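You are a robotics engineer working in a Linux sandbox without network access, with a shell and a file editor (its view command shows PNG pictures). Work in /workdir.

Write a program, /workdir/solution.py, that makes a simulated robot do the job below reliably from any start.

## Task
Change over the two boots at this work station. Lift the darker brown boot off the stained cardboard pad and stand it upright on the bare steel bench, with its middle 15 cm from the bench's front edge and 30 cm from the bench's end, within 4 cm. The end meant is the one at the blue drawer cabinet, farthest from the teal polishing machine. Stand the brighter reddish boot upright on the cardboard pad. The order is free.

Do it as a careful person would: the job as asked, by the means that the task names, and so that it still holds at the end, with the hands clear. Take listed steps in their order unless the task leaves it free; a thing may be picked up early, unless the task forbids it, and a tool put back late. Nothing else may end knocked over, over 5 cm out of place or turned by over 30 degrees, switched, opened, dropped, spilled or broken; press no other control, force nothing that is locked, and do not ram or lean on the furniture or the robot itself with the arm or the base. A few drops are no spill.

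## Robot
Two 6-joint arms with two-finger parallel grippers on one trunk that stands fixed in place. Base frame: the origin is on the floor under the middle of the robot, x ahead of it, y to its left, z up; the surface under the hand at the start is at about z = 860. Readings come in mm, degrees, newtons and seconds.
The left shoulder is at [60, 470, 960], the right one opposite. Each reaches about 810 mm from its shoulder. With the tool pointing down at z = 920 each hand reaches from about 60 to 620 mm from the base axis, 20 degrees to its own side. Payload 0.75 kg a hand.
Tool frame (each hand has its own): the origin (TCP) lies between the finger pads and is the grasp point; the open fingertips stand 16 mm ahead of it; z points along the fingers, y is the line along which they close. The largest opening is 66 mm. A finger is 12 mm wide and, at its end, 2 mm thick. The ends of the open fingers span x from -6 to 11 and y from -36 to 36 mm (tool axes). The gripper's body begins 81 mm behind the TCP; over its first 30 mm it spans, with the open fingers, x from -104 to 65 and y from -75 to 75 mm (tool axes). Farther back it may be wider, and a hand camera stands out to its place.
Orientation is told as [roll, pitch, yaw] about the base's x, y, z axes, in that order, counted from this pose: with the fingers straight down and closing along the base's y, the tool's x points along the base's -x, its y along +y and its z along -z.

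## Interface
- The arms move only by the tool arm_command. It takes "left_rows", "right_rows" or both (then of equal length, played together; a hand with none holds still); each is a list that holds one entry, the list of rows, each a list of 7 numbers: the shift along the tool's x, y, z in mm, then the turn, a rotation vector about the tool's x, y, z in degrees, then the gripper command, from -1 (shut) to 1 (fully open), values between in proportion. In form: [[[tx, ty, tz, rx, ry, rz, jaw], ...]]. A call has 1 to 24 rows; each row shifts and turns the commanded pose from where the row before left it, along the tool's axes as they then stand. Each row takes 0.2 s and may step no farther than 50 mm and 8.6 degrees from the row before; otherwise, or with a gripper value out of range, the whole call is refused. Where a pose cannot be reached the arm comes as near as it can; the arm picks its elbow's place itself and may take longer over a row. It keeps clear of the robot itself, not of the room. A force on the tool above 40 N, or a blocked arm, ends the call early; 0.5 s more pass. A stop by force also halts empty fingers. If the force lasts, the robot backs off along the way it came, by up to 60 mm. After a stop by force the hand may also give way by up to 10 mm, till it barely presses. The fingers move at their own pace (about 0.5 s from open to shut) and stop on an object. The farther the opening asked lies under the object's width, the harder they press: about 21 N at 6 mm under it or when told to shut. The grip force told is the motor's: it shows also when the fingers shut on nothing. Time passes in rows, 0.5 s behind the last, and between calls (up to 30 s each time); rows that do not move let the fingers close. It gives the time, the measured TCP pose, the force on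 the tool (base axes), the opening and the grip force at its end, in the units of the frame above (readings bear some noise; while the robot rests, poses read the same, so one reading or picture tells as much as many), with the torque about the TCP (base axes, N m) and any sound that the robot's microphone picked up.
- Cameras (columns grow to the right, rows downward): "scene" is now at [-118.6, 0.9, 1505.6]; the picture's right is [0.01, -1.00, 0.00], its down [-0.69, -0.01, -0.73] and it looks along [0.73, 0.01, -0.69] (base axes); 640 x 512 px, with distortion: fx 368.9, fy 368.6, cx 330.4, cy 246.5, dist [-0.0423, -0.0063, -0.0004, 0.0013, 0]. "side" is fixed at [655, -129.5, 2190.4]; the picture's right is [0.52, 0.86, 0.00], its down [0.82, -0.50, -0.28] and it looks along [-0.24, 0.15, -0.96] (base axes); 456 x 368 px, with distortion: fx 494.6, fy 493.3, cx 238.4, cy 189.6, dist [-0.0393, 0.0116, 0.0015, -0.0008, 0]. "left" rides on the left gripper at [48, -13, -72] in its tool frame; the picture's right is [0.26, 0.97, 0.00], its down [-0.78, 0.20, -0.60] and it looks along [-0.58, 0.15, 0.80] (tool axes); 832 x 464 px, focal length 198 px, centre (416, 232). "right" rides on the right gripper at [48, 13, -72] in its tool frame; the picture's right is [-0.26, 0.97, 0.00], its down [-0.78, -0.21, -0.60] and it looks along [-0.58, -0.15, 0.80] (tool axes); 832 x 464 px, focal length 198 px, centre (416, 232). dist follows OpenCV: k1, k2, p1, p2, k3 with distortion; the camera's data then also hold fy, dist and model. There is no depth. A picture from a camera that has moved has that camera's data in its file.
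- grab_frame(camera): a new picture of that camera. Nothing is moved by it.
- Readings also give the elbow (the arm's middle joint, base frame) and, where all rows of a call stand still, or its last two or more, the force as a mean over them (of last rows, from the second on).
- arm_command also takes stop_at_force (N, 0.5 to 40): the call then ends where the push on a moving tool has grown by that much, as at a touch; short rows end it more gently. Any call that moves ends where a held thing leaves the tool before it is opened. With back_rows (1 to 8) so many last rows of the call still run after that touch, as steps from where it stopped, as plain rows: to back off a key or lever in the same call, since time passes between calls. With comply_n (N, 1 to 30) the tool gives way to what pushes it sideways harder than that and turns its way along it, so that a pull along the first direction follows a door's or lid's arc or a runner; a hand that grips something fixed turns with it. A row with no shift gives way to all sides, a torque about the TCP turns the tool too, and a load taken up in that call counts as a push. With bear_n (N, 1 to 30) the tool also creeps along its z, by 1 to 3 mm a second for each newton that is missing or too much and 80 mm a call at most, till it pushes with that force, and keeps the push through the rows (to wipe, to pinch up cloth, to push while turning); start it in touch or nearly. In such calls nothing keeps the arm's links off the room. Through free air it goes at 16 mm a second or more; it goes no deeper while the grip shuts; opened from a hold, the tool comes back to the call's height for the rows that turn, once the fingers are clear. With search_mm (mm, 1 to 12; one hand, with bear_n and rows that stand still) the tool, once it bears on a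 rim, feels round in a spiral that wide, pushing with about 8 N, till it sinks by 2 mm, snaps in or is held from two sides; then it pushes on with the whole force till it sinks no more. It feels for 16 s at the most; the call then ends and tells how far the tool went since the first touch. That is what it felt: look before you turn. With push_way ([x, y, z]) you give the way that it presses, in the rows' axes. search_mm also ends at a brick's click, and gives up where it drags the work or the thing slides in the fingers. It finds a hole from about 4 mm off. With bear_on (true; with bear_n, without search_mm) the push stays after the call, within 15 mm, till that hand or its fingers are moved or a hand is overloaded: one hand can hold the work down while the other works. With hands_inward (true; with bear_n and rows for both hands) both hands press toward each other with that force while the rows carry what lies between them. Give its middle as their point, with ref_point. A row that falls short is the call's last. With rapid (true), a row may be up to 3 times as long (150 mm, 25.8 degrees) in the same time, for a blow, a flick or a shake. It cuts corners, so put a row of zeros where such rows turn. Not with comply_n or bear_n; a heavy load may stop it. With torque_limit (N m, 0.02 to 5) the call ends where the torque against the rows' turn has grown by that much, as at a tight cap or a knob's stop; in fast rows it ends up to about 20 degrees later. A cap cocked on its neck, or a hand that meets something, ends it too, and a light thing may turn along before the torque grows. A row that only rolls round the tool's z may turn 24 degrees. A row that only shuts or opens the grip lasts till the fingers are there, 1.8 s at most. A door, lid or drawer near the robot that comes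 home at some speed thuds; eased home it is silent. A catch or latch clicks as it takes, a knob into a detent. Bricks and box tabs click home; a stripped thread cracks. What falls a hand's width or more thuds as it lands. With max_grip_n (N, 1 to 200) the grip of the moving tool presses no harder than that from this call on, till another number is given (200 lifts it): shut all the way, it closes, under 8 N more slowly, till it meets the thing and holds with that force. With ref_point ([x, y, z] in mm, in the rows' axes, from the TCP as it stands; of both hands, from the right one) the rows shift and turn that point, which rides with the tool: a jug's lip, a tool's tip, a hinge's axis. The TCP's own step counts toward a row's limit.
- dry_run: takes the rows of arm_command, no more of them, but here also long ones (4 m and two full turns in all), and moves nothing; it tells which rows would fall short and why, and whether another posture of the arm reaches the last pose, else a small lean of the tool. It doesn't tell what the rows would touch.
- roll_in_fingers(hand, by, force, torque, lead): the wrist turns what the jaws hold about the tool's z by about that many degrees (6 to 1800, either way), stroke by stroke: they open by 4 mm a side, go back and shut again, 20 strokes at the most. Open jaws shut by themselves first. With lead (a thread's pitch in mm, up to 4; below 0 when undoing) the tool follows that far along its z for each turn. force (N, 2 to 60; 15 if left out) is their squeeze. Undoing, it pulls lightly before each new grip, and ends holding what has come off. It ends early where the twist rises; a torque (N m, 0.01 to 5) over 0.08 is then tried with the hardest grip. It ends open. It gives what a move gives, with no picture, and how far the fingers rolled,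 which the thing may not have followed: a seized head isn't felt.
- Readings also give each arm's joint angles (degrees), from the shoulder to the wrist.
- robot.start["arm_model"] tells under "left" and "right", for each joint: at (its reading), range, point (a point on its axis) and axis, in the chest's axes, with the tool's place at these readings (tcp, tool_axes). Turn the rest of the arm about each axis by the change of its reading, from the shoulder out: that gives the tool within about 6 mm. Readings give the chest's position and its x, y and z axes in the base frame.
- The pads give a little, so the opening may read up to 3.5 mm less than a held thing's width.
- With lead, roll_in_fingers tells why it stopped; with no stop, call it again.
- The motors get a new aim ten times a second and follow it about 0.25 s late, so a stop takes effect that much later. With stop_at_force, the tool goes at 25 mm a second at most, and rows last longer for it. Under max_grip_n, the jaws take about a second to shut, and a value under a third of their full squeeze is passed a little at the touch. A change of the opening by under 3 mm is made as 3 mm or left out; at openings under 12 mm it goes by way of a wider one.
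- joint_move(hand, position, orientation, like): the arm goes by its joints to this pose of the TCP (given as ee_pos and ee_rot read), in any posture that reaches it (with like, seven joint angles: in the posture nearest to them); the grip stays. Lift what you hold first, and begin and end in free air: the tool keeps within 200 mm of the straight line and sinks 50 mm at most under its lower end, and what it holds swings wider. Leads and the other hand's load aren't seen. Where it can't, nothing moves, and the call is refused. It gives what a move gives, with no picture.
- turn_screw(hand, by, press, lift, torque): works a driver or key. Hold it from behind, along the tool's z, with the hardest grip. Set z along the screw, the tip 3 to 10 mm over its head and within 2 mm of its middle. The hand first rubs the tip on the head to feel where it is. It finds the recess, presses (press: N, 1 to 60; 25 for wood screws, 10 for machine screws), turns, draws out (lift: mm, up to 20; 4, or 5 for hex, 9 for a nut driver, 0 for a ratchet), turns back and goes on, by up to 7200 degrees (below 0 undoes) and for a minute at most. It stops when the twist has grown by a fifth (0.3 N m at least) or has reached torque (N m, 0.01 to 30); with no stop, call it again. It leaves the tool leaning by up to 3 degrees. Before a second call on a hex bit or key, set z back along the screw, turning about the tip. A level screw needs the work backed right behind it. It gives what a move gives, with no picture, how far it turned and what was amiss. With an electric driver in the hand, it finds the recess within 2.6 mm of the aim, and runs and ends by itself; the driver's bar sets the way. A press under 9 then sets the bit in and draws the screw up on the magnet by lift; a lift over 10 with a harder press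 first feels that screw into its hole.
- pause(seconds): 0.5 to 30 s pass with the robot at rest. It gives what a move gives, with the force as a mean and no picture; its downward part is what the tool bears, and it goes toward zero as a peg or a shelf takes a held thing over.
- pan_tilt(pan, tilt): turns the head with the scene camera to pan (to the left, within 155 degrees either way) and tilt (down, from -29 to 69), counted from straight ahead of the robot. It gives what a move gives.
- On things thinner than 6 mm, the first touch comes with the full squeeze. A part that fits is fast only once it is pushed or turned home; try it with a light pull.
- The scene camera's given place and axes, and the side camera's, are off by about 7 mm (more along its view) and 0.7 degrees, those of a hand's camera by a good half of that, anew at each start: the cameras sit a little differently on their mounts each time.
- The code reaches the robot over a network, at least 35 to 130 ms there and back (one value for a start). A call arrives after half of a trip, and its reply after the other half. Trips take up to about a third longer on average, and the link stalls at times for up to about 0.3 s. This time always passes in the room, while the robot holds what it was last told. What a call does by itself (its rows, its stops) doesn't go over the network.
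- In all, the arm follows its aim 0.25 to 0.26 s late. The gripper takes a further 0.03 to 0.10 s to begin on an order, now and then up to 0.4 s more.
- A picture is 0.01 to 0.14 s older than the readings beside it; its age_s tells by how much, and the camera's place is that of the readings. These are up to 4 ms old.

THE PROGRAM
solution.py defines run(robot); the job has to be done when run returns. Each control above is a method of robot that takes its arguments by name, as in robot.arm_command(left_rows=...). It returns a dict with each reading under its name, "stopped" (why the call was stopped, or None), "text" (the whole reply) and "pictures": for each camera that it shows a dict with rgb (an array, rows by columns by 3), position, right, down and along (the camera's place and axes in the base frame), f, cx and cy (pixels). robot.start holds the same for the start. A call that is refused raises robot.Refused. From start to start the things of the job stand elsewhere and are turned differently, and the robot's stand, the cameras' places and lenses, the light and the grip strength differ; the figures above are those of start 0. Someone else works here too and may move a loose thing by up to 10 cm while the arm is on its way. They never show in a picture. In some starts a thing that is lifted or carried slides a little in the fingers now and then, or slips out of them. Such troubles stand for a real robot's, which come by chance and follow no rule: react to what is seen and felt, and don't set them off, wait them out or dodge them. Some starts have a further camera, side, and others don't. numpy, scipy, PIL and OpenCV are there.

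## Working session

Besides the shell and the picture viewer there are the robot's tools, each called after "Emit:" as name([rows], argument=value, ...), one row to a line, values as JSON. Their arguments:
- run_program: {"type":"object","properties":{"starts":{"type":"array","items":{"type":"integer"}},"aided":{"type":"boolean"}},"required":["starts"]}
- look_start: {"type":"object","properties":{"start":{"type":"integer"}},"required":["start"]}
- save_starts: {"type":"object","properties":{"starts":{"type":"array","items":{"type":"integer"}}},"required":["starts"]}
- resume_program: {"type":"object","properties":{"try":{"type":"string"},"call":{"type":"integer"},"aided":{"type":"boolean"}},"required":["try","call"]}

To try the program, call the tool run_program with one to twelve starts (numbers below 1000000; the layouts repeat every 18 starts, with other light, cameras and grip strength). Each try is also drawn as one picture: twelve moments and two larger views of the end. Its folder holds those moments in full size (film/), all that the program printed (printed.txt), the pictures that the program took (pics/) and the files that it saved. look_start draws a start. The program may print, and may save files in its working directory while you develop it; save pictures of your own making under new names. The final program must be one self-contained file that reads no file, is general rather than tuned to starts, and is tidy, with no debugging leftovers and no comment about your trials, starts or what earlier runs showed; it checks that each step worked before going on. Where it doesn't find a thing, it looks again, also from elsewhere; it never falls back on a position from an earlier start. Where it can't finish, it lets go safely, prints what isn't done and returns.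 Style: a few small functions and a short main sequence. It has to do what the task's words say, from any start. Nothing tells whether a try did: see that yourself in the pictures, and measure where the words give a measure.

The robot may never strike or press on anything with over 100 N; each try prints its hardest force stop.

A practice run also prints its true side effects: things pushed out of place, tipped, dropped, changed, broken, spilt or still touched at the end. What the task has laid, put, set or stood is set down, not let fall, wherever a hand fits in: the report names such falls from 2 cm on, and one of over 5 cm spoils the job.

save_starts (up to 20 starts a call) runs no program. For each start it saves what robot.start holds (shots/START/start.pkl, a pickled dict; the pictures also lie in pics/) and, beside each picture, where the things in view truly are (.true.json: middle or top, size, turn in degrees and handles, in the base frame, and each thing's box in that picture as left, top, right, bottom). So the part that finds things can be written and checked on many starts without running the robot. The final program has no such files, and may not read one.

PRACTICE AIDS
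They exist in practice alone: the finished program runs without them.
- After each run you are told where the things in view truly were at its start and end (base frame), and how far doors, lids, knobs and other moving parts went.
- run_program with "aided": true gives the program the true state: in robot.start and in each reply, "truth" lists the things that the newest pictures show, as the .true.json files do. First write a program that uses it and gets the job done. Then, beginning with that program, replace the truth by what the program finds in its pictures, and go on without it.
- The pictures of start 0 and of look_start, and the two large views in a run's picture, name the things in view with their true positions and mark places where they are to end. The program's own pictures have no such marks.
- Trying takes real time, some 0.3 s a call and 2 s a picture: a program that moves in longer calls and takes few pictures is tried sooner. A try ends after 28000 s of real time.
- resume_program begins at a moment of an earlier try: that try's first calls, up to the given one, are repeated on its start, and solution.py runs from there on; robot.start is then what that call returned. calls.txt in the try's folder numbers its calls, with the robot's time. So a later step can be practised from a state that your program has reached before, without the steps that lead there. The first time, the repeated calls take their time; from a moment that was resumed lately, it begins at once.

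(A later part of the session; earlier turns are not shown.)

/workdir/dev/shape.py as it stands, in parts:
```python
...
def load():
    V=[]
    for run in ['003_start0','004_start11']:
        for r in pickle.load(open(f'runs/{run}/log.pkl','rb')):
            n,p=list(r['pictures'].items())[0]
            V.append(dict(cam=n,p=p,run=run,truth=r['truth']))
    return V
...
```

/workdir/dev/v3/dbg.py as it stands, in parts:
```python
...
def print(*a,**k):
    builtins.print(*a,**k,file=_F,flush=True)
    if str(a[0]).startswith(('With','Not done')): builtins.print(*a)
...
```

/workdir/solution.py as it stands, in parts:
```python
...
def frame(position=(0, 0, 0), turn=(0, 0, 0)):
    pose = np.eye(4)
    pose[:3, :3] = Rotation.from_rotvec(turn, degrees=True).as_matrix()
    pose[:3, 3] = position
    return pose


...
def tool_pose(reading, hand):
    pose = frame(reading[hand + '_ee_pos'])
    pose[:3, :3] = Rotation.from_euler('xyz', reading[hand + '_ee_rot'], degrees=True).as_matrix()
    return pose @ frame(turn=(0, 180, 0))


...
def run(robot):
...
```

Emit:
run_program(starts=[112,113,114,115,116,117,20481,31337,44444,58213,77777,90210])

```text
start 112: the program ran to its end; ended at 294 s after 259 calls; force stops 0; side effects: none; picture: runs/022_start112/film.png
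truly, at the start (base frame, mm): dark right boot middle [629.0, 179.0, 962.0], turned 90.0 degrees; finishing bench top top [692.0, 750.0, 860.0], turned -90.0 degrees; reddish left boot middle [406.0, 232.0, 959.0], turned 97.0 degrees; stained cardboard pad middle [640.0, 230.0, 862.0], turned 90.0 degrees
truly, at the end (base frame, mm): dark right boot middle [502.0, -149.0, 958.0], turned -43.0 degrees; finishing bench top top [692.0, 750.0, 860.0], turned -90.0 degrees; reddish left boot middle [640.0, 262.0, 962.0], turned 87.0 degrees; stained cardboard pad middle [644.0, 239.0, 862.0], turned 91.0 degrees
With the reddish boot: it slipped in the fingers.
With the dark boot: it slipped in the fingers.
With the dark boot: it slipped in the fingers.
With the reddish boot: it slipped in the fingers.

start 113: the program ran to its end; ended at 156 s after 133 calls; force stops 0; side effects: none; picture: runs/022_start113/film.png
truly, at the start (base frame, mm): dark right boot middle [579.0, 129.0, 962.0], turned 90.0 degrees; reddish left boot middle [416.0, 234.0, 959.0], turned 92.0 degrees; stained cardboard pad middle [590.0, 180.0, 862.0], turned 90.0 degrees
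truly, at the end (base frame, mm): dark right boot middle [452.0, -193.0, 958.0], turned -4.0 degrees; finishing bench top top [642.0, 700.0, 860.0], turned -90.0 degrees; reddish left boot middle [583.0, 210.0, 962.0], turned 87.0 degrees; stained cardboard pad middle [594.0, 181.0, 862.0], turned 90.0 degrees
With the reddish boot: a boot has been moved.

start 114: the program ran to its end; ended at 191 s after 172 calls; force stops 0; side effects: none; picture: runs/022_start114/film.png
truly, at the start (base frame, mm): dark right boot middle [579.0, 179.0, 962.0], turned 90.0 degrees; reddish left boot middle [372.0, 278.0, 959.0], turned 78.0 degrees; stained cardboard pad middle [590.0, 230.0, 862.0], turned 90.0 degrees
truly, at the end (base frame, mm): dark right boot middle [454.0, -145.0, 958.0], turned -12.0 degrees; finishing bench top top [642.0, 750.0, 860.0], turned -90.0 degrees; reddish left boot middle [587.0, 264.0, 962.0], turned 88.0 degrees; stained cardboard pad middle [590.0, 238.0, 862.0], turned 90.0 degrees
With the dark boot: it slipped in the fingers.
With the dark boot: it slipped in the fingers.

start 115: the program ran to its end; ended at 255 s after 248 calls; force stops 5, the hardest at 40 N; side effects: none; picture: runs/022_start115/film.png
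truly, at the start (base frame, mm): dark right boot middle [629.0, 179.0, 962.0], turned 90.0 degrees; reddish left boot middle [407.0, 281.0, 959.0], turned 103.0 degrees; stained cardboard pad middle [640.0, 230.0, 862.0], turned 90.0 degrees
truly, at the end (base frame, mm): dark right boot middle [500.0, -146.0, 958.0], turned -19.0 degrees; reddish left boot middle [631.0, 278.0, 962.0], turned 86.0 degrees; stained cardboard pad middle [632.0, 253.0, 862.0], turned 90.0 degrees
With the dark boot: it slipped in the fingers.
With the dark boot: it slipped in the fingers.
With the dark boot: the arm was stopped on its way.

start 116: the program ran to its end; ended at 190 s after 184 calls; force stops 0; side effects: none; picture: runs/022_start116/film.png
truly, at the start (base frame, mm): dark right boot middle [579.0, 129.0, 962.0], turned 90.0 degrees; reddish left boot middle [376.0, 186.0, 959.0], turned 94.0 degrees; stained cardboard pad middle [590.0, 180.0, 862.0], turned 90.0 degrees
truly, at the end (base frame, mm): dark right boot middle [449.0, -195.0, 958.0], turned -11.0 degrees; reddish left boot middle [590.0, 207.0, 962.0], turned 90.0 degrees; stained cardboard pad middle [591.0, 182.0, 862.0], turned 90.0 degrees
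With the dark boot: it slipped in the fingers.

start 117: the program ran to its end; ended at 174 s after 165 calls; force stops 0; side effects: none; picture: runs/022_start117/film.png
truly, at the start (base frame, mm): dark right boot middle [579.0, 129.0, 962.0], turned 90.0 degrees; reddish left boot middle [366.0, 185.0, 959.0], turned 110.0 degrees; stained cardboard pad middle [590.0, 180.0, 862.0], turned 90.0 degrees
truly, at the end (base frame, mm): dark right boot middle [461.0, -211.0, 958.0], turned 87.0 degrees; reddish left boot middle [584.0, 204.0, 962.0], turned 91.0 degrees; stained cardboard pad middle [589.0, 184.0, 862.0], turned 90.0 degrees

start 20481: the program ran to its end; ended at 207 s after 181 calls; force stops 1, the hardest at 40 N; side effects: none; picture: runs/022_start20481/film.png
truly, at the start (base frame, mm): dark right boot middle [579.0, 129.0, 962.0], turned 90.0 degrees; finishing bench top top [642.0, 700.0, 860.0], turned -90.0 degrees; reddish left boot middle [374.0, 220.0, 959.0], turned 99.0 degrees; stained cardboard pad middle [590.0, 180.0, 862.0], turned 90.0 degrees
truly, at the end (base frame, mm): dark right boot middle [440.0, -182.0, 958.0], turned -27.0 degrees; reddish left boot middle [603.0, 218.0, 962.0], turned 86.0 degrees; stained cardboard pad middle [598.0, 186.0, 862.0], turned 90.0 degrees
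With the dark boot: it slipped in the fingers.
With the dark boot: it slipped in the fingers.

start 31337: the program ran to its end; ended at 228 s after 203 calls; force stops 0; side effects: none; picture: runs/022_start31337/film.png
truly, at the start (base frame, mm): dark right boot middle [579.0, 129.0, 962.0], turned 90.0 degrees; reddish left boot middle [412.0, 191.0, 959.0], turned 91.0 degrees; stained cardboard pad middle [590.0, 180.0, 862.0], turned 90.0 degrees
truly, at the end (base frame, mm): dark right boot middle [448.0, -199.0, 958.0], turned -45.0 degrees; finishing bench top top [642.0, 700.0, 860.0], turned -90.0 degrees; reddish left boot middle [595.0, 219.0, 962.0], turned 96.0 degrees; stained cardboard pad middle [591.0, 189.0, 862.0], turned 90.0 degrees
With the reddish boot: it slipped in the fingers.
With the dark boot: it slipped in the fingers.
With the dark boot: it slipped in the fingers.

start 44444: the program ran to its end; ended at 129 s after 121 calls; force stops 0; side effects: none; picture: runs/022_start44444/film.png
truly, at the start (base frame, mm): dark right boot middle [579.0, 129.0, 962.0], turned 90.0 degrees; reddish left boot middle [384.0, 253.0, 959.0], turned 102.0 degrees; stained cardboard pad middle [590.0, 180.0, 862.0], turned 90.0 degrees
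truly, at the end (base frame, mm): dark right boot middle [451.0, -189.0, 958.0], turned -32.0 degrees; reddish left boot middle [586.0, 210.0, 962.0], turned 93.0 degrees; stained cardboard pad middle [591.0, 182.0, 862.0], turned 90.0 degrees

start 58213: the program ran to its end; ended at 142 s after 134 calls; force stops 1, the hardest at 40 N; side effects: none; picture: runs/022_start58213/film.png
truly, at the start (base frame, mm): dark right boot middle [629.0, 179.0, 962.0], turned 90.0 degrees; reddish left boot middle [405.0, 247.0, 959.0], turned 90.0 degrees; stained cardboard pad middle [640.0, 230.0, 862.0], turned 90.0 degrees
truly, at the end (base frame, mm): dark right boot middle [489.0, -155.0, 958.0], turned -2.0 degrees; finishing bench top top [692.0, 750.0, 860.0], turned -90.0 degrees; reddish left boot middle [650.0, 262.0, 962.0], turned 89.0 degrees; stained cardboard pad middle [642.0, 232.0, 862.0], turned 90.0 degrees

start 77777: the program ran to its end; ended at 237 s after 205 calls; force stops 0; side effects: none; picture: runs/022_start77777/film.png
truly, at the start (base frame, mm): dark right boot middle [579.0, 129.0, 962.0], turned 90.0 degrees; finishing bench top top [642.0, 700.0, 860.0], turned -90.0 degrees; reddish left boot middle [412.0, 191.0, 959.0], turned 91.0 degrees; stained cardboard pad middle [590.0, 180.0, 862.0], turned 90.0 degrees
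truly, at the end (base frame, mm): dark right boot middle [451.0, -193.0, 958.0], turned 15.0 degrees; reddish left boot middle [590.0, 210.0, 962.0], turned 84.0 degrees; stained cardboard pad middle [591.0, 184.0, 862.0], turned 90.0 degrees
With the dark boot: it slipped in the fingers.
With the reddish boot: it slipped in the fingers.
With the reddish boot: it slipped in the fingers.

start 90210: the program ran to its end; ended at 143 s after 123 calls; force stops 0; side effects: none; picture: runs/022_start90210/film.png
truly, at the start (base frame, mm): dark right boot middle [579.0, 179.0, 962.0], turned 90.0 degrees; reddish left boot middle [389.0, 264.0, 959.0], turned 76.0 degrees; stained cardboard pad middle [590.0, 230.0, 862.0], turned 90.0 degrees
truly, at the end (base frame, mm): dark right boot middle [445.0, -154.0, 958.0], turned 18.0 degrees; finishing bench top top [642.0, 750.0, 860.0], turned -90.0 degrees; reddish left boot middle [593.0, 251.0, 962.0], turned 93.0 degrees; stained cardboard pad middle [590.0, 233.0, 862.0], turned 90.0 degrees
```

View /workdir/runs/022_start115/film.png

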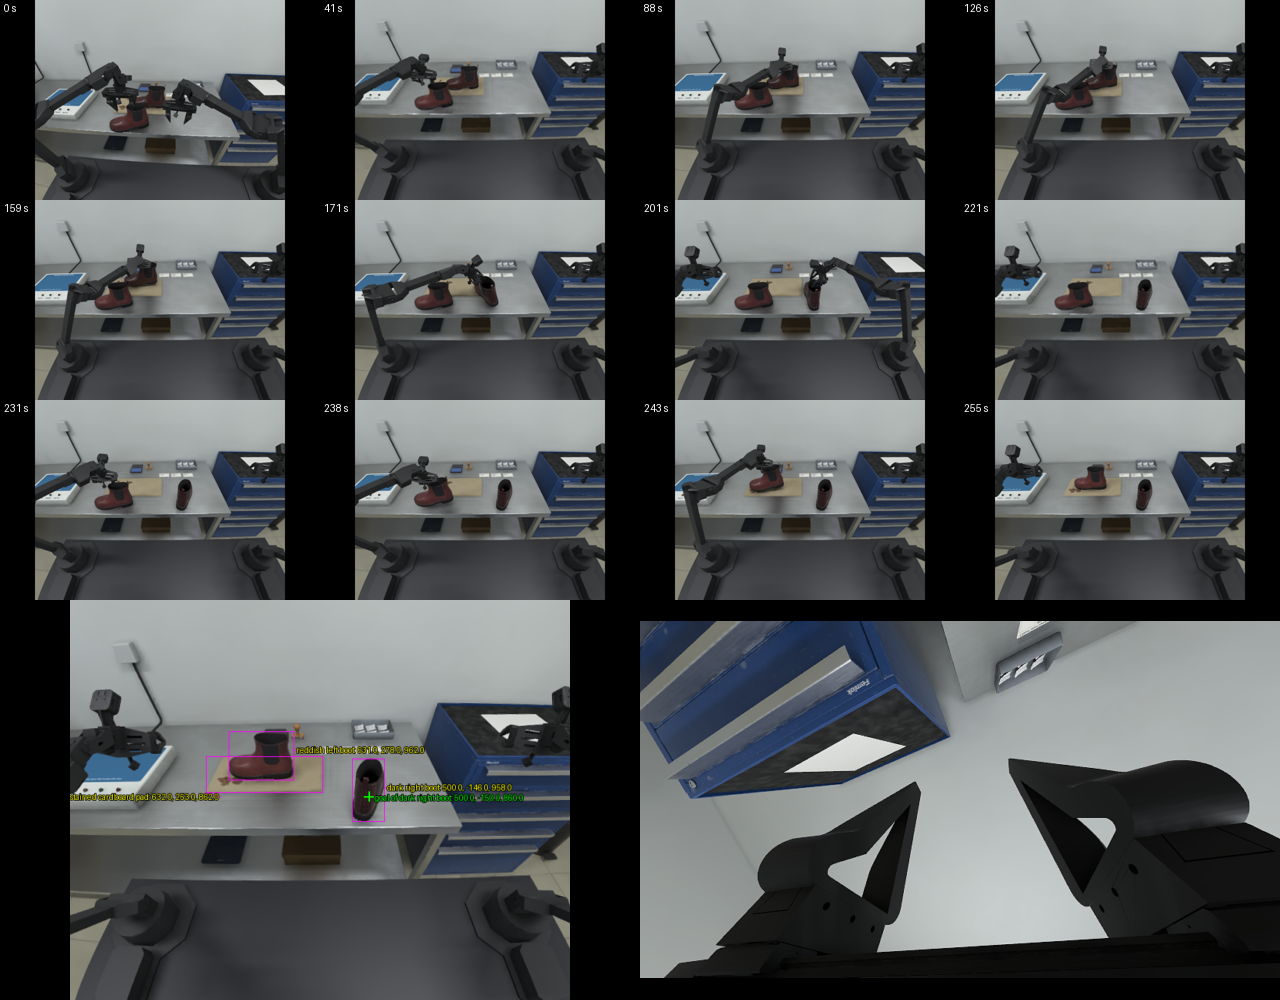

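```bash
cd /workdir && cat runs/022_start115/printed.txt; awk '{printf "%s:%s:%s  ", $1,$2,substr($4,1,3)}' runs/022_start115/calls.txt | fold -w 220; echo; ls runs/022_start115/pics | head -300 | tr '\n' ' ' | cut -c1-3500
```

```text
With the dark boot: it slipped in the fingers.
With the dark boot: it slipped in the fingers.
With the dark boot: the arm was stopped on its way.
1:1.0:arm  2:3.5:arm  3:3.6:gra  4:4.6:arm  5:5.7:arm  6:9.3:arm  7:9.3:gra  8:10.5:pan  9:10.6:gra  10:19.4:arm  11:19.4:gra  12:19.5:gra  13:22.8:arm  14:22.8:gra  15:22.9:gra  16:25.3:arm  17:25.4:gra  18:25.4:gra  19
:27.1:arm  20:27.1:gra  21:27.2:gra  22:28.0:arm  23:28.0:gra  24:28.1:gra  25:29.5:arm  26:30.6:arm  27:31.6:arm  28:31.6:gra  29:33.1:arm  30:33.1:gra  31:34.5:arm  32:34.5:gra  33:35.4:arm  34:37.2:arm  35:39.4:arm  3
6:40.9:arm  37:41.6:arm  38:42.8:arm  39:44.5:arm  40:45.6:pan  41:45.6:gra  42:52.4:arm  43:52.4:gra  44:52.5:gra  45:56.3:arm  46:56.3:gra  47:56.4:gra  48:59.1:arm  49:59.2:gra  50:59.2:gra  51:60.7:arm  52:60.7:gra  
53:60.8:gra  54:61.8:arm  55:61.8:gra  56:61.9:gra  57:63.3:arm  58:64.4:arm  59:65.4:arm  60:66.8:arm  61:67.7:arm  62:69.0:arm  63:71.9:arm  64:73.0:pan  65:73.0:gra  66:79.1:arm  67:79.1:gra  68:79.2:gra  69:82.5:arm 
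 70:82.6:gra  71:82.6:gra  72:85.1:arm  73:85.1:gra  74:85.2:gra  75:86.7:arm  76:86.7:gra  77:86.8:gra  78:87.8:arm  79:87.8:gra  80:87.9:gra  81:89.2:arm  82:90.6:arm  83:91.6:arm  84:92.4:arm  85:94.0:arm  86:95.3:arm
  87:96.5:arm  88:97.7:arm  89:100.8:arm  90:101.8:pan  91:101.9:gra  92:108.2:arm  93:108.2:gra  94:108.3:gra  95:111.9:arm  96:112.0:gra  97:112.0:gra  98:114.7:arm  99:114.8:gra  100:114.8:gra  101:116.3:arm  102:116.
3:gra  103:116.4:gra  104:117.2:arm  105:117.2:gra  106:117.2:gra  107:118.6:arm  108:119.8:arm  109:121.1:arm  110:121.1:gra  111:122.3:arm  112:123.5:arm  113:123.5:gra  114:124.7:arm  115:125.9:arm  116:126.0:gra  117
:127.1:arm  118:128.4:arm  119:128.4:gra  120:129.6:arm  121:131.8:arm  122:132.9:arm  123:134.1:arm  124:135.2:arm  125:138.0:arm  126:139.0:pan  127:139.1:gra  128:145.3:arm  129:145.3:gra  130:145.4:gra  131:148.7:arm
  132:148.7:gra  133:148.8:gra  134:151.2:arm  135:151.3:gra  136:151.3:gra  137:152.7:arm  138:152.8:gra  139:152.8:gra  140:153.6:arm  141:153.7:gra  142:153.7:gra  143:155.1:arm  144:156.3:arm  145:157.2:arm  146:157.
2:gra  147:158.3:arm  148:159.3:arm  149:159.3:gra  150:160.9:arm  151:161.8:arm  152:162.6:arm  153:162.6:gra  154:164.4:arm  155:164.4:gra  156:165.8:arm  157:165.8:gra  158:167.4:arm  159:167.4:gra  160:168.8:arm  161
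:168.8:gra  162:170.6:arm  163:170.7:gra  164:172.2:arm  165:172.3:gra  166:173.0:arm  167:174.8:arm  168:177.0:arm  169:178.1:arm  170:179.1:arm  171:180.2:arm  172:184.2:arm  173:185.2:pan  174:185.2:gra  175:191.8:arm
  176:191.9:gra  177:191.9:gra  178:195.3:arm  179:195.3:gra  180:195.4:gra  181:197.9:arm  182:197.9:gra  183:198.0:gra  184:199.6:arm  185:199.7:gra  186:199.7:gra  187:200.5:arm  188:200.6:gra  189:200.6:gra  190:201.
4:arm  191:201.4:gra  192:201.5:gra  193:202.9:arm  194:204.0:arm  195:204.1:gra  196:205.8:arm  197:206.6:arm  198:206.6:gra  199:208.0:arm  200:208.0:gra  201:209.2:arm  202:209.2:gra  203:210.0:arm  204:211.8:arm  205
:213.2:arm  206:214.8:arm  207:215.6:arm  208:216.7:arm  209:219.7:arm  210:220.7:pan  211:220.8:gra  212:225.3:arm  213:225.4:gra  214:225.4:gra  215:228.6:arm  216:228.7:gra  217:228.7:gra  218:231.3:arm  219:231.3:gra
  220:231.4:gra  221:233.0:arm  222:233.0:gra  223:233.1:gra  224:233.9:arm  225:233.9:gra  226:234.0:gra  227:235.4:arm  228:236.5:arm  229:237.6:arm  230:237.6:gra  231:238.8:arm  232:238.8:gra  233:240.2:arm  234:240.
2:gra  235:241.6:arm  236:241.6:gra  237:243.2:arm  238:243.2:gra  239:244.4:arm  240:244.4:gra  241:245.2:arm  242:247.0:arm  243:248.3:arm  244:249.9:arm  245:251.2:arm  246:253.7:arm  247:254.7:pan  248:254.8:gra  
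000_left.json 000_left.png 000_right.json 000_right.png 000_scene.json 000_scene.png 000_side.json 000_side.png 003_left.json 003_left.png 008_right.json 008_right.png 010_scene.json 010_scene.png 013_scene.json 013_scene.png 014_left.json 014_left.png 016_scene.json 016_scene.png 017_left.json 017_left.png 019_scene.json 019_scene.png 020_left.json 020_left.png 022_scene.json 022_scene.png 023_left.json 023_left.png 025_scene.json 025_scene.png 026_left.json 026_left.png 030_scene.json 030_scene.png 032_scene.json 032_scene.png 034_scene.json 034_scene.png 044_scene.json 044_scene.png 047_scene.json 047_scene.png 048_left.json 048_left.png 050_scene.json 050_scene.png 051_left.json 051_left.png 053_scene.json 053_scene.png 054_left.json 054_left.png 056_scene.json 056_scene.png 057_left.json 057_left.png 059_scene.json 059_scene.png 060_left.json 060_left.png 071_scene.json 071_scene.png 074_scene.json 074_scene.png 075_left.json 075_left.png 077_scene.json 077_scene.png 078_left.json 078_left.png 080_scene.json 080_scene.png 081_left.json 081_left.png 083_scene.json 083_scene.png 084_left.json 084_left.png 086_scene.json 086_scene.png 087_left.json 087_left.png 100_scene.json 100_scene.png 103_scene.json 103_scene.png 104_left.json 104_left.png 106_scene.json 106_scene.png 107_left.json 107_left.png 109_scene.json 109_scene.png 110_left.json 110_left.png 112_scene.json 112_scene.png 113_left.json 113_left.png 115_scene.json 115_scene.png 116_left.json 116_left.png 120_scene.json 120_scene.png 123_scene.json 123_scene.png 126_scene.json 126_scene.png 129_scene.json 129_scene.png 138_scene.json 138_scene.png 140_scene.json 140_scene.png 141_left.json 141_left.png 143_scene.json 143_scene.png 144_left.json 144_left.png 146_scene.json 146_scene.png 147_left.json 147_left.png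 149_scene.json 149_scene.png 150_left.json 150_left.png 152_scene.json 152_scene.png 153_left.json 153_left.png 157_scene.json 157_scene.png 160_scene.json 160_scene.png 164_scene.json 164_scene.png 166_scene.json 166_scene.png 168_scene.json 168_scene.png 170_scene.json 170_scene.png 172_scene.json 172_scene.png 174_scene.json 174_scene.png 176_scene.json 176_scene.png 186_scene.json 186_scene.png 188_scene.json 188_scene.png 189_right.json 189_right.png 191_scene.json 191_scene.png 192_right.json 192_right.png 194_scene.json 194_scene.png 195_right.json 195_right.png 197_scene.json 197_scene.png 198_right.json 198_right.png 200_scene.json 200_scene.png 201_right.json 201_right.png 203_scene.json 203_scene.png 204_right.json 204_right.png 207_scene.json 207_scene.png 210_scene.json 210_scene.png 212_scene.json 212_scene.png 214_scene.json 214_scene.png 224_scene.json 224_scene.png 226_scene.json 226_scene.png 227_left.json 227_left.png 229_scene.json 229_scene.png 230_left.json 230_left.png 232_scene.json 232_scene.png 233_left.json 233_left.png 235_scene.json 235_scene.png 236_left.json 236_left.png 238_scene.json 238_scene.png 239_left.json 239_left.png 243_scene.json 243_scene.png 245_scene.json 245_scene.png 247_scene.json 247_scene.png 249_scene.json 249_scene.png 251_scene.json 251_scene.png 253_scene.json 253_scene.png 261_scene.json 261_scene.png 
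```

```bash
cd /workdir && python3 - <<'EOF'
from PIL import Image, ImageDraw
ids=['103','115','120','123','126','129','138','157']
W=Image.new('RGB',(4*440,2*360))
for i,n in enumerate(ids):
    im=Image.open(f'runs/022_start115/pics/{n}_scene.png').crop((120,100,340,280)).resize((440,360),Image.LANCZOS)
    ImageDraw.Draw(im).text((4,4),n,fill=(255,0,0))
    W.paste(im,((i%4)*440,(i//4)*360))
W.save('dev/stops115.png')
EOF
cat runs/022_start115/pics/116_left.json | head -c 900
```

```text
{"position": [573.6, 135.2, 1034.2], "right": [-0.2897, 0.9541, -0.0764], "down": [-0.0537, 0.0635, 0.9966], "along": [0.9556, 0.2928, 0.0329], "f": 198.4, "cx": 416.0, "cy": 232.0, "age_s": 0.121}
```

View /workdir/dev/stops115.png

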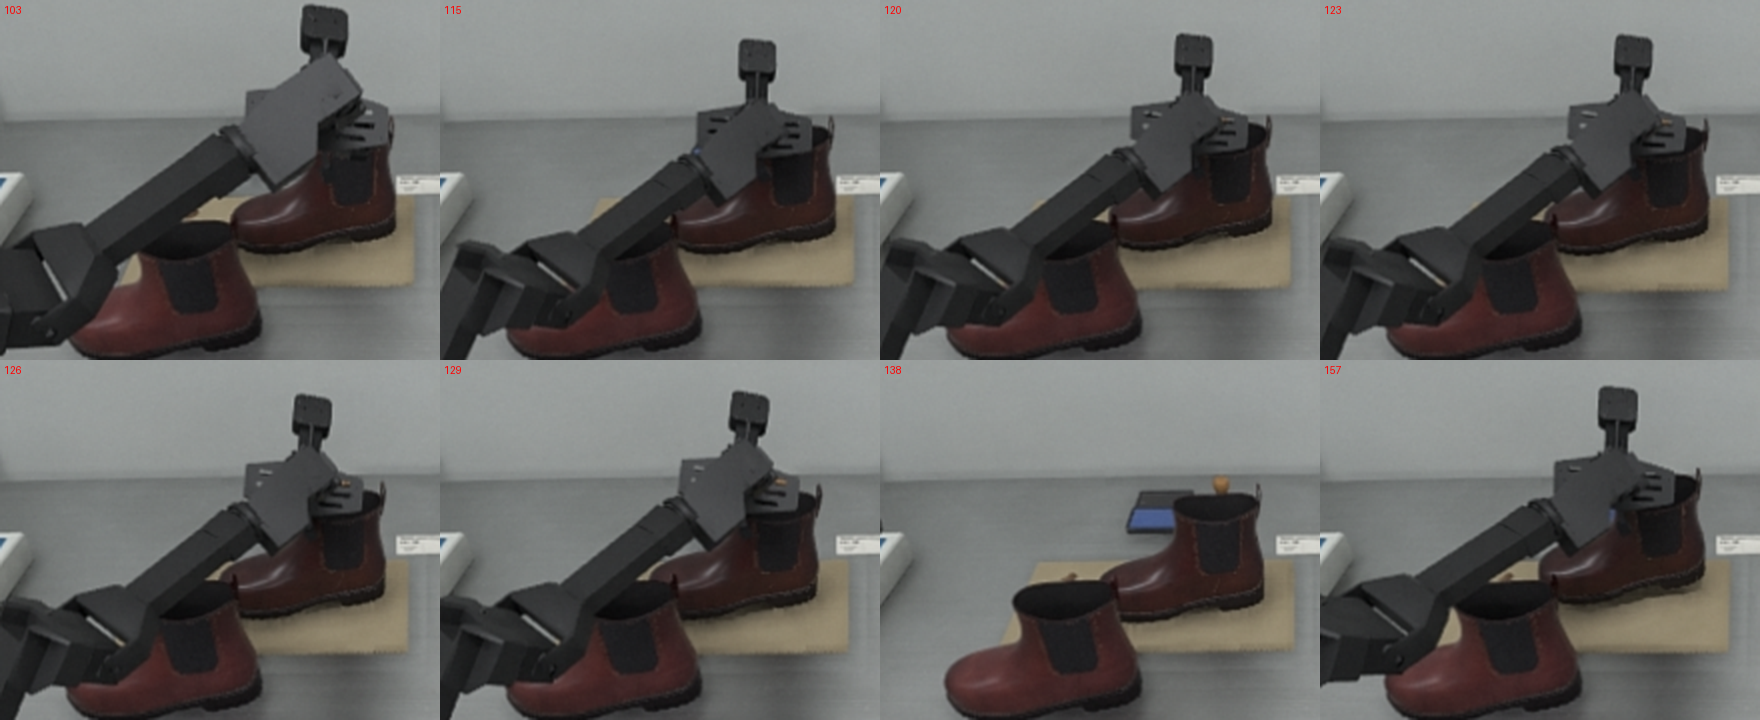

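```bash
cd /workdir && ls shots | head -30 | tr '\n' ' '; cat > dev/t27.py <<'EOF'
import pickle, copy, sys, glob, numpy as np
sys.path.insert(0,'/workdir')
import solution as S
from scipy.spatial.transform import Rotation
start=pickle.load(open(sorted(glob.glob('shots/*/start.pkl'))[0],'rb'))
class Mock:
    class Refused(Exception): pass
    def __init__(s,blank=False,stuck=False):
        s.start=start; s.state={k:v for k,v in start.items()}; s.state['stopped']=None; s.blank=blank; s.stuck=stuck; s.n=0
    def arm_command(s,**k):
        s.n+=1
        (key,(rows,)),=k.items(); h=key.split('_')[0]
        if s.stuck: return dict(s.state,stopped='force')
        P=S.tool_pose(s.state,h)
        for r in rows: P=P@S.frame(r[:3],r[3:6])
        Q=P@S.frame(turn=(0,180,0))
        s.state=dict(s.state); s.state[h+'_ee_pos']=Q[:3,3].tolist(); s.state[h+'_ee_rot']=Rotation.from_matrix(Q[:3,:3]).as_euler('xyz',degrees=True).tolist()
        return s.state
    def pan_tilt(s,**k): s.n+=1; return s.state
    def grab_frame(s,camera):
        s.n+=1; p=dict(start['pictures'][camera])
        if s.blank: p['rgb']=np.random.randint(120,135,p['rgb'].shape).astype(np.uint8)
        return {'pictures':{camera:p}}
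for kw in (dict(blank=True),dict(stuck=True)):
    m=Mock(**kw); S.run(m); print(kw,'calls',m.n)
EOF
python3 dev/t27.py; rm -rf __pycache__
```

```text
0 1 10 11 12 13 14 15 16 17 18 19 2 20 21 22 23 24 25 26 27 28 29 3 30 31 32 33 34 35 Not done: standing the dark and the reddish boot in place, as the bench, the pad and two standing boots are not all to be seen.
{'blank': True} calls 28
Not done: standing the dark and the reddish boot in place, as the left hand does not open.
{'stuck': True} calls 3
```

Emit:
run_program(starts=[1801,1804,1807,3601,3604,3607,5400,5402,5403,5405,5406,5408])

```text
start 1801: the program ran to its end; ended at 188 s after 167 calls; force stops 0; side effects: none; picture: runs/023_start1801/film.png
truly, at the start (base frame, mm): dark right boot middle [629.0, 179.0, 962.0], turned 90.0 degrees; reddish left boot middle [405.0, 247.0, 959.0], turned 90.0 degrees; stained cardboard pad middle [640.0, 230.0, 862.0], turned 90.0 degrees
truly, at the end (base frame, mm): dark right boot middle [495.0, -166.0, 958.0], turned -24.0 degrees; reddish left boot middle [650.0, 260.0, 962.0], turned 86.0 degrees; stained cardboard pad middle [643.0, 234.0, 862.0], turned 90.0 degrees
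With the reddish boot: a boot has been moved.

start 1804: the program ran to its end; ended at 338 s after 337 calls; force stops 1, the hardest at 40 N; side effects: none; picture: runs/023_start1804/film.png
truly, at the start (base frame, mm): dark right boot middle [629.0, 179.0, 962.0], turned 90.0 degrees; finishing bench top top [692.0, 750.0, 860.0], turned -90.0 degrees; reddish left boot middle [406.0, 232.0, 959.0], turned 97.0 degrees; stained cardboard pad middle [640.0, 230.0, 862.0], turned 90.0 degrees
truly, at the end (base frame, mm): dark right boot middle [505.0, -140.0, 958.0], turned -21.0 degrees; finishing bench top top [692.0, 750.0, 860.0], turned -90.0 degrees; reddish left boot middle [644.0, 267.0, 962.0], turned 86.0 degrees; stained cardboard pad middle [647.0, 238.0, 862.0], turned 90.0 degrees
With the reddish boot: a boot has been moved.
With the dark boot: it slipped in the fingers.
With the reddish boot: it slipped in the fingers.
With the reddish boot: it slipped in the fingers.
With the reddish boot: it slipped in the fingers.
With the reddish boot: it slipped in the fingers.
With the reddish boot: it slipped in the fingers.

start 1807: the program ran to its end; ended at 187 s after 157 calls; force stops 0; side effects: none; picture: runs/023_start1807/film.png
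truly, at the start (base frame, mm): dark right boot middle [629.0, 179.0, 962.0], turned 90.0 degrees; reddish left boot middle [407.0, 282.0, 959.0], turned 103.0 degrees; stained cardboard pad middle [640.0, 230.0, 862.0], turned 90.0 degrees
truly, at the end (base frame, mm): dark right boot middle [498.0, -165.0, 958.0], turned 24.0 degrees; reddish left boot middle [646.0, 258.0, 962.0], turned 78.0 degrees; stained cardboard pad middle [642.0, 233.0, 862.0], turned 90.0 degrees
With the dark boot: a boot has been moved.

start 3601: the program ran to its end; ended at 264 s after 210 calls; force stops 0; side effects: none; picture: runs/023_start3601/film.png
truly, at the start (base frame, mm): dark right boot middle [629.0, 179.0, 962.0], turned 90.0 degrees; reddish left boot middle [405.0, 247.0, 959.0], turned 90.0 degrees; stained cardboard pad middle [640.0, 230.0, 862.0], turned 90.0 degrees
truly, at the end (base frame, mm): dark right boot middle [492.0, -156.0, 958.0], turned 2.0 degrees; finishing bench top top [692.0, 750.0, 860.0], turned -90.0 degrees; reddish left boot middle [644.0, 265.0, 962.0], turned 93.0 degrees; stained cardboard pad middle [638.0, 237.0, 862.0], turned 90.0 degrees
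With the dark boot: it slipped in the fingers.
With the dark boot: it slipped in the fingers.
With the dark boot: a boot has been moved.
With the dark boot: it slipped in the fingers.
With the dark boot: it slipped in the fingers.

start 3604: the program ran to its end; ended at 184 s after 166 calls; force stops 0; side effects: none; picture: runs/023_start3604/film.png
truly, at the start (base frame, mm): dark right boot middle [629.0, 179.0, 962.0], turned 90.0 degrees; reddish left boot middle [406.0, 232.0, 959.0], turned 97.0 degrees; stained cardboard pad middle [640.0, 230.0, 862.0], turned 90.0 degrees
truly, at the end (base frame, mm): dark right boot middle [491.0, -150.0, 958.0], turned 17.0 degrees; reddish left boot middle [636.0, 254.0, 962.0], turned 90.0 degrees; stained cardboard pad middle [640.0, 232.0, 862.0], turned 90.0 degrees
With the reddish boot: a boot has been moved.

start 3607: the program ran to its end; ended at 190 s after 161 calls; force stops 0; side effects: none; picture: runs/023_start3607/film.png
truly, at the start (base frame, mm): dark right boot middle [629.0, 179.0, 962.0], turned 90.0 degrees; reddish left boot middle [407.0, 282.0, 959.0], turned 103.0 degrees; stained cardboard pad middle [640.0, 230.0, 862.0], turned 90.0 degrees
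truly, at the end (base frame, mm): dark right boot middle [502.0, -152.0, 958.0], turned -17.0 degrees; reddish left boot middle [644.0, 257.0, 962.0], turned 84.0 degrees; stained cardboard pad middle [643.0, 232.0, 862.0], turned 90.0 degrees
With the dark boot: a boot has been moved.
With the dark boot: it slipped in the fingers.

start 5400: the program ran to its end; ended at 167 s after 151 calls; force stops 0; side effects: none; picture: runs/023_start5400/film.png
truly, at the start (base frame, mm): dark right boot middle [579.0, 179.0, 962.0], turned 90.0 degrees; reddish left boot middle [348.0, 249.0, 959.0], turned -91.0 degrees; stained cardboard pad middle [590.0, 230.0, 862.0], turned 90.0 degrees
truly, at the end (base frame, mm): dark right boot middle [444.0, -152.0, 958.0], turned 15.0 degrees; reddish left boot middle [599.0, 270.0, 962.0], turned -89.0 degrees; stained cardboard pad middle [591.0, 237.0, 862.0], turned 91.0 degrees
With the dark boot: it slipped in the fingers.

start 5402: the program ran to its end; ended at 134 s after 122 calls; force stops 0; side effects: none; picture: runs/023_start5402/film.png
truly, at the start (base frame, mm): dark right boot middle [579.0, 129.0, 962.0], turned 90.0 degrees; finishing bench top top [642.0, 700.0, 860.0], turned -90.0 degrees; reddish left boot middle [384.0, 253.0, 959.0], turned 102.0 degrees; stained cardboard pad middle [590.0, 180.0, 862.0], turned 90.0 degrees
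truly, at the end (base frame, mm): dark right boot middle [450.0, -201.0, 958.0], turned -51.0 degrees; reddish left boot middle [591.0, 210.0, 962.0], turned 96.0 degrees; stained cardboard pad middle [590.0, 182.0, 862.0], turned 90.0 degrees

start 5403: the program ran to its end; ended at 169 s after 162 calls; force stops 0; side effects: none; picture: runs/023_start5403/film.png
truly, at the start (base frame, mm): dark right boot middle [579.0, 129.0, 962.0], turned 90.0 degrees; finishing bench top top [642.0, 700.0, 860.0], turned -90.0 degrees; reddish left boot middle [373.0, 189.0, 959.0], turned 94.0 degrees; stained cardboard pad middle [590.0, 180.0, 862.0], turned 90.0 degrees
truly, at the end (base frame, mm): dark right boot middle [449.0, -200.0, 958.0], turned 16.0 degrees; reddish left boot middle [589.0, 214.0, 962.0], turned 89.0 degrees; stained cardboard pad middle [587.0, 185.0, 862.0], turned 90.0 degrees

start 5405: the program ran to its end; ended at 235 s after 211 calls; force stops 5, the hardest at 40 N; side effects: none; picture: runs/023_start5405/film.png
truly, at the start (base frame, mm): dark right boot middle [579.0, 129.0, 962.0], turned 90.0 degrees; reddish left boot middle [416.0, 234.0, 959.0], turned 92.0 degrees; stained cardboard pad middle [590.0, 180.0, 862.0], turned 90.0 degrees
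truly, at the end (base frame, mm): dark right boot middle [446.0, -199.0, 958.0], turned -44.0 degrees; reddish left boot middle [576.0, 220.0, 962.0], turned 86.0 degrees; stained cardboard pad middle [582.0, 192.0, 862.0], turned 89.0 degrees
With the reddish boot: a boot has been moved.
With the dark boot: it slipped in the fingers.
With the dark boot: the arm was stopped on its way.

start 5406: the program ran to its end; ended at 151 s after 124 calls; force stops 0; side effects: none; picture: runs/023_start5406/film.png
truly, at the start (base frame, mm): dark right boot middle [579.0, 179.0, 962.0], turned 90.0 degrees; reddish left boot middle [372.0, 278.0, 959.0], turned 78.0 degrees; stained cardboard pad middle [590.0, 230.0, 862.0], turned 90.0 degrees
truly, at the end (base frame, mm): dark right boot middle [452.0, -139.0, 958.0], turned -20.0 degrees; finishing bench top top [642.0, 750.0, 860.0], turned -90.0 degrees; reddish left boot middle [588.0, 269.0, 962.0], turned 87.0 degrees; stained cardboard pad middle [590.0, 233.0, 862.0], turned 90.0 degrees
With the dark boot: a boot has been moved.

start 5408: the program ran to its end; ended at 200 s after 173 calls; force stops 0; side effects: none; picture: runs/023_start5408/film.png
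truly, at the start (base frame, mm): dark right boot middle [579.0, 129.0, 962.0], turned 90.0 degrees; finishing bench top top [642.0, 700.0, 860.0], turned -90.0 degrees; reddish left boot middle [376.0, 186.0, 959.0], turned 94.0 degrees; stained cardboard pad middle [590.0, 180.0, 862.0], turned 90.0 degrees
truly, at the end (base frame, mm): dark right boot middle [452.0, -193.0, 958.0], turned 18.0 degrees; reddish left boot middle [591.0, 209.0, 962.0], turned 85.0 degrees; stained cardboard pad middle [594.0, 182.0, 862.0], turned 90.0 degrees
With the reddish boot: a boot has been moved.
```

View /workdir/runs/023_start1804/film.png

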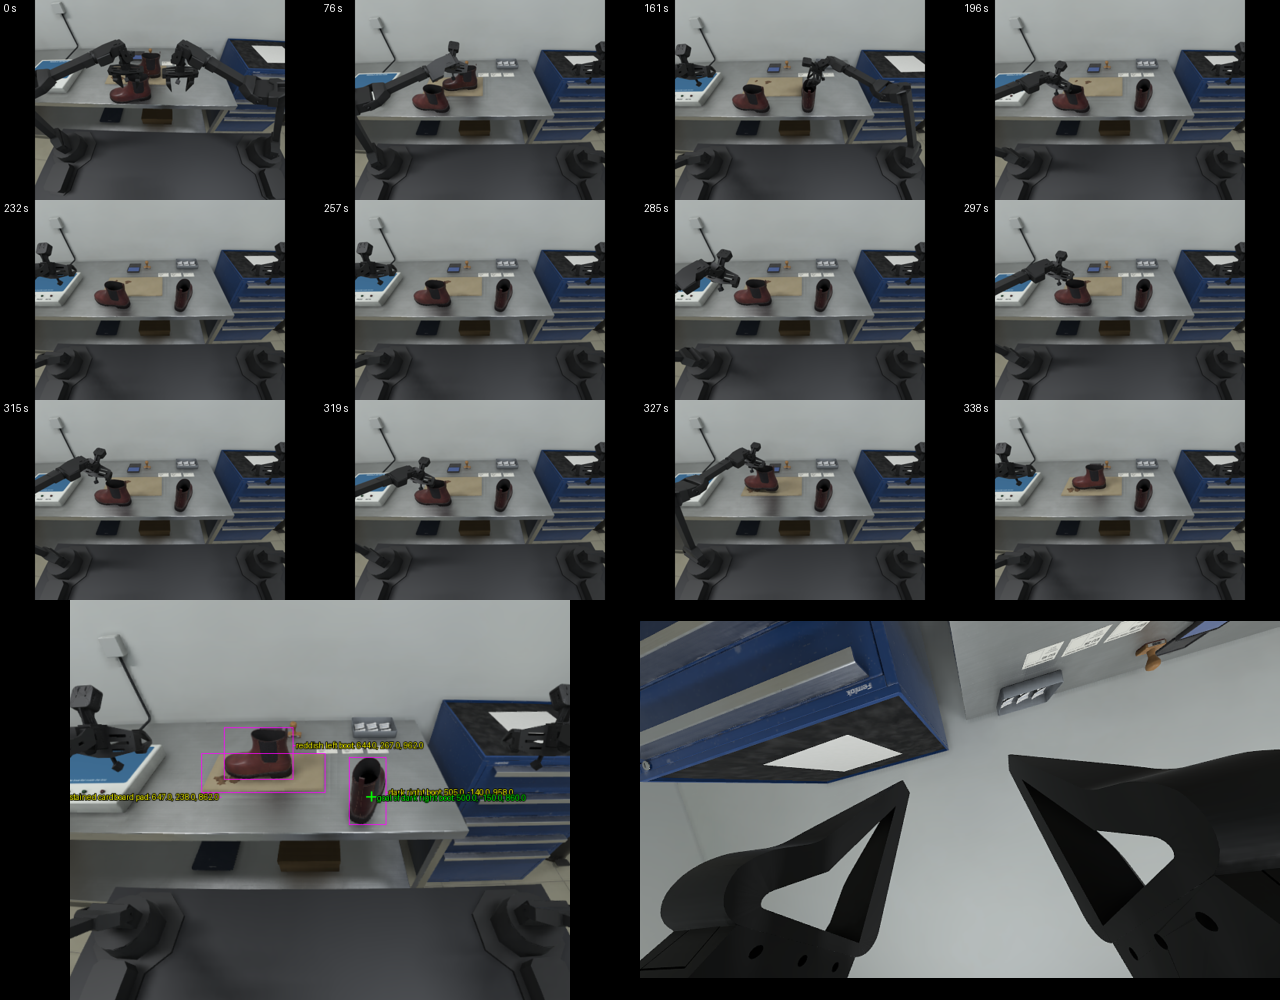

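```bash
cd /workdir && python3 - <<'EOF'
from PIL import Image, ImageDraw
import glob
ids=[1801,1804,1807,3601,3604,3607,5400,5402,5403,5405,5406,5408]
W=Image.new('RGB',(4*450,3*300))
for i,n in enumerate(ids):
    im=Image.open(f'runs/023_start{n}/film.png').crop((70,640,570,940)).resize((450,270),Image.LANCZOS)
    W.paste(im,((i%4)*450,(i//4)*300+20)); ImageDraw.Draw(W).text(((i%4)*450+4,(i//4)*300+6),str(n),fill=(255,255,0))
W.save('dev/ends023.png')
EOF
awk '{printf "%s:%s:%s  ", $1,$2,substr($4,1,3)}' runs/023_start1804/calls.txt | fold -w 220 | tail -14
```

```text
3.3:gra  147:164.5:arm  148:165.6:arm  149:166.6:arm  150:167.3:arm  151:167.4:gra  152:168.6:arm  153:168.6:gra  154:170.0:arm  155:170.0:gra  156:171.2:arm  157:171.2:gra  158:172.0:arm  159:173.8:arm  160:175.1:arm  1
61:176.5:arm  162:177.2:arm  163:178.4:arm  164:181.3:arm  165:182.4:pan  166:182.4:gra  167:186.9:arm  168:186.9:gra  169:187.0:gra  170:190.3:arm  171:190.4:gra  172:190.5:gra  173:193.2:arm  174:193.2:gra  175:193.2:g
ra  176:194.9:arm  177:194.9:gra  178:195.0:gra  179:195.8:arm  180:195.8:gra  181:195.9:gra  182:197.3:arm  183:198.4:arm  184:198.5:gra  185:199.4:arm  186:200.8:arm  187:201.7:arm  188:202.9:arm  189:204.5:arm  190:20
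5.6:pan  191:205.6:gra  192:210.7:arm  193:210.7:gra  194:210.8:gra  195:214.0:arm  196:214.1:gra  197:214.1:gra  198:216.8:arm  199:216.9:gra  200:216.9:gra  201:218.6:arm  202:218.6:gra  203:218.7:gra  204:219.5:arm  2
05:219.5:gra  206:219.6:gra  207:220.4:arm  208:220.4:gra  209:220.5:gra  210:221.9:arm  211:223.0:arm  212:223.8:arm  213:223.8:gra  214:225.2:arm  215:227.4:arm  216:228.2:arm  217:229.3:arm  218:230.8:arm  219:231.9:p
an  220:231.9:gra  221:236.4:arm  222:236.5:gra  223:236.6:gra  224:240.3:arm  225:240.3:gra  226:240.4:gra  227:243.0:arm  228:243.1:gra  229:243.1:gra  230:244.8:arm  231:244.8:gra  232:244.9:gra  233:245.7:arm  234:24
5.7:gra  235:245.8:gra  236:247.3:arm  237:248.4:arm  238:249.2:arm  239:250.9:arm  240:252.3:arm  241:253.6:arm  242:254.8:arm  243:256.3:arm  244:257.4:pan  245:257.4:gra  246:262.0:arm  247:262.1:gra  248:262.1:gra  2
49:265.3:arm  250:265.3:gra  251:265.4:gra  252:268.0:arm  253:268.0:gra  254:268.1:gra  255:269.7:arm  256:269.7:gra  257:269.8:gra  258:270.6:arm  259:270.6:gra  260:270.7:gra  261:272.1:arm  262:273.2:arm  263:274.2:a
rm  264:274.2:gra  265:275.4:arm  266:276.7:arm  267:277.9:arm  268:279.4:arm  269:280.5:pan  270:280.5:gra  271:284.7:arm  272:284.7:gra  273:284.8:gra  274:287.8:arm  275:287.9:gra  276:287.9:gra  277:290.5:arm  278:29
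0.5:gra  279:290.6:gra  280:292.2:arm  281:292.2:gra  282:292.3:gra  283:293.1:arm  284:293.1:gra  285:293.2:gra  286:294.0:arm  287:294.0:gra  288:294.1:gra  289:295.5:arm  290:296.6:arm  291:297.4:arm  292:297.4:gra  2
93:298.5:arm  294:299.8:arm  295:300.6:arm  296:301.7:arm  297:303.4:arm  298:304.4:pan  299:304.5:gra  300:309.0:arm  301:309.1:gra  302:309.1:gra  303:312.4:arm  304:312.4:gra  305:312.5:gra  306:315.1:arm  307:315.2:g
ra  308:315.2:gra  309:316.9:arm  310:316.9:gra  311:317.0:gra  312:317.8:arm  313:317.8:gra  314:317.9:gra  315:318.6:arm  316:318.7:gra  317:318.8:gra  318:320.1:arm  319:321.3:arm  320:322.0:arm  321:322.1:gra  322:32
3.5:arm  323:323.5:gra  324:324.9:arm  325:324.9:gra  326:326.5:arm  327:326.5:gra  328:328.1:arm  329:328.1:gra  330:328.9:arm  331:330.7:arm  332:332.0:arm  333:333.4:arm  334:334.5:arm  335:337.1:arm  336:338.1:pan  3
37:338.2:gra  
```

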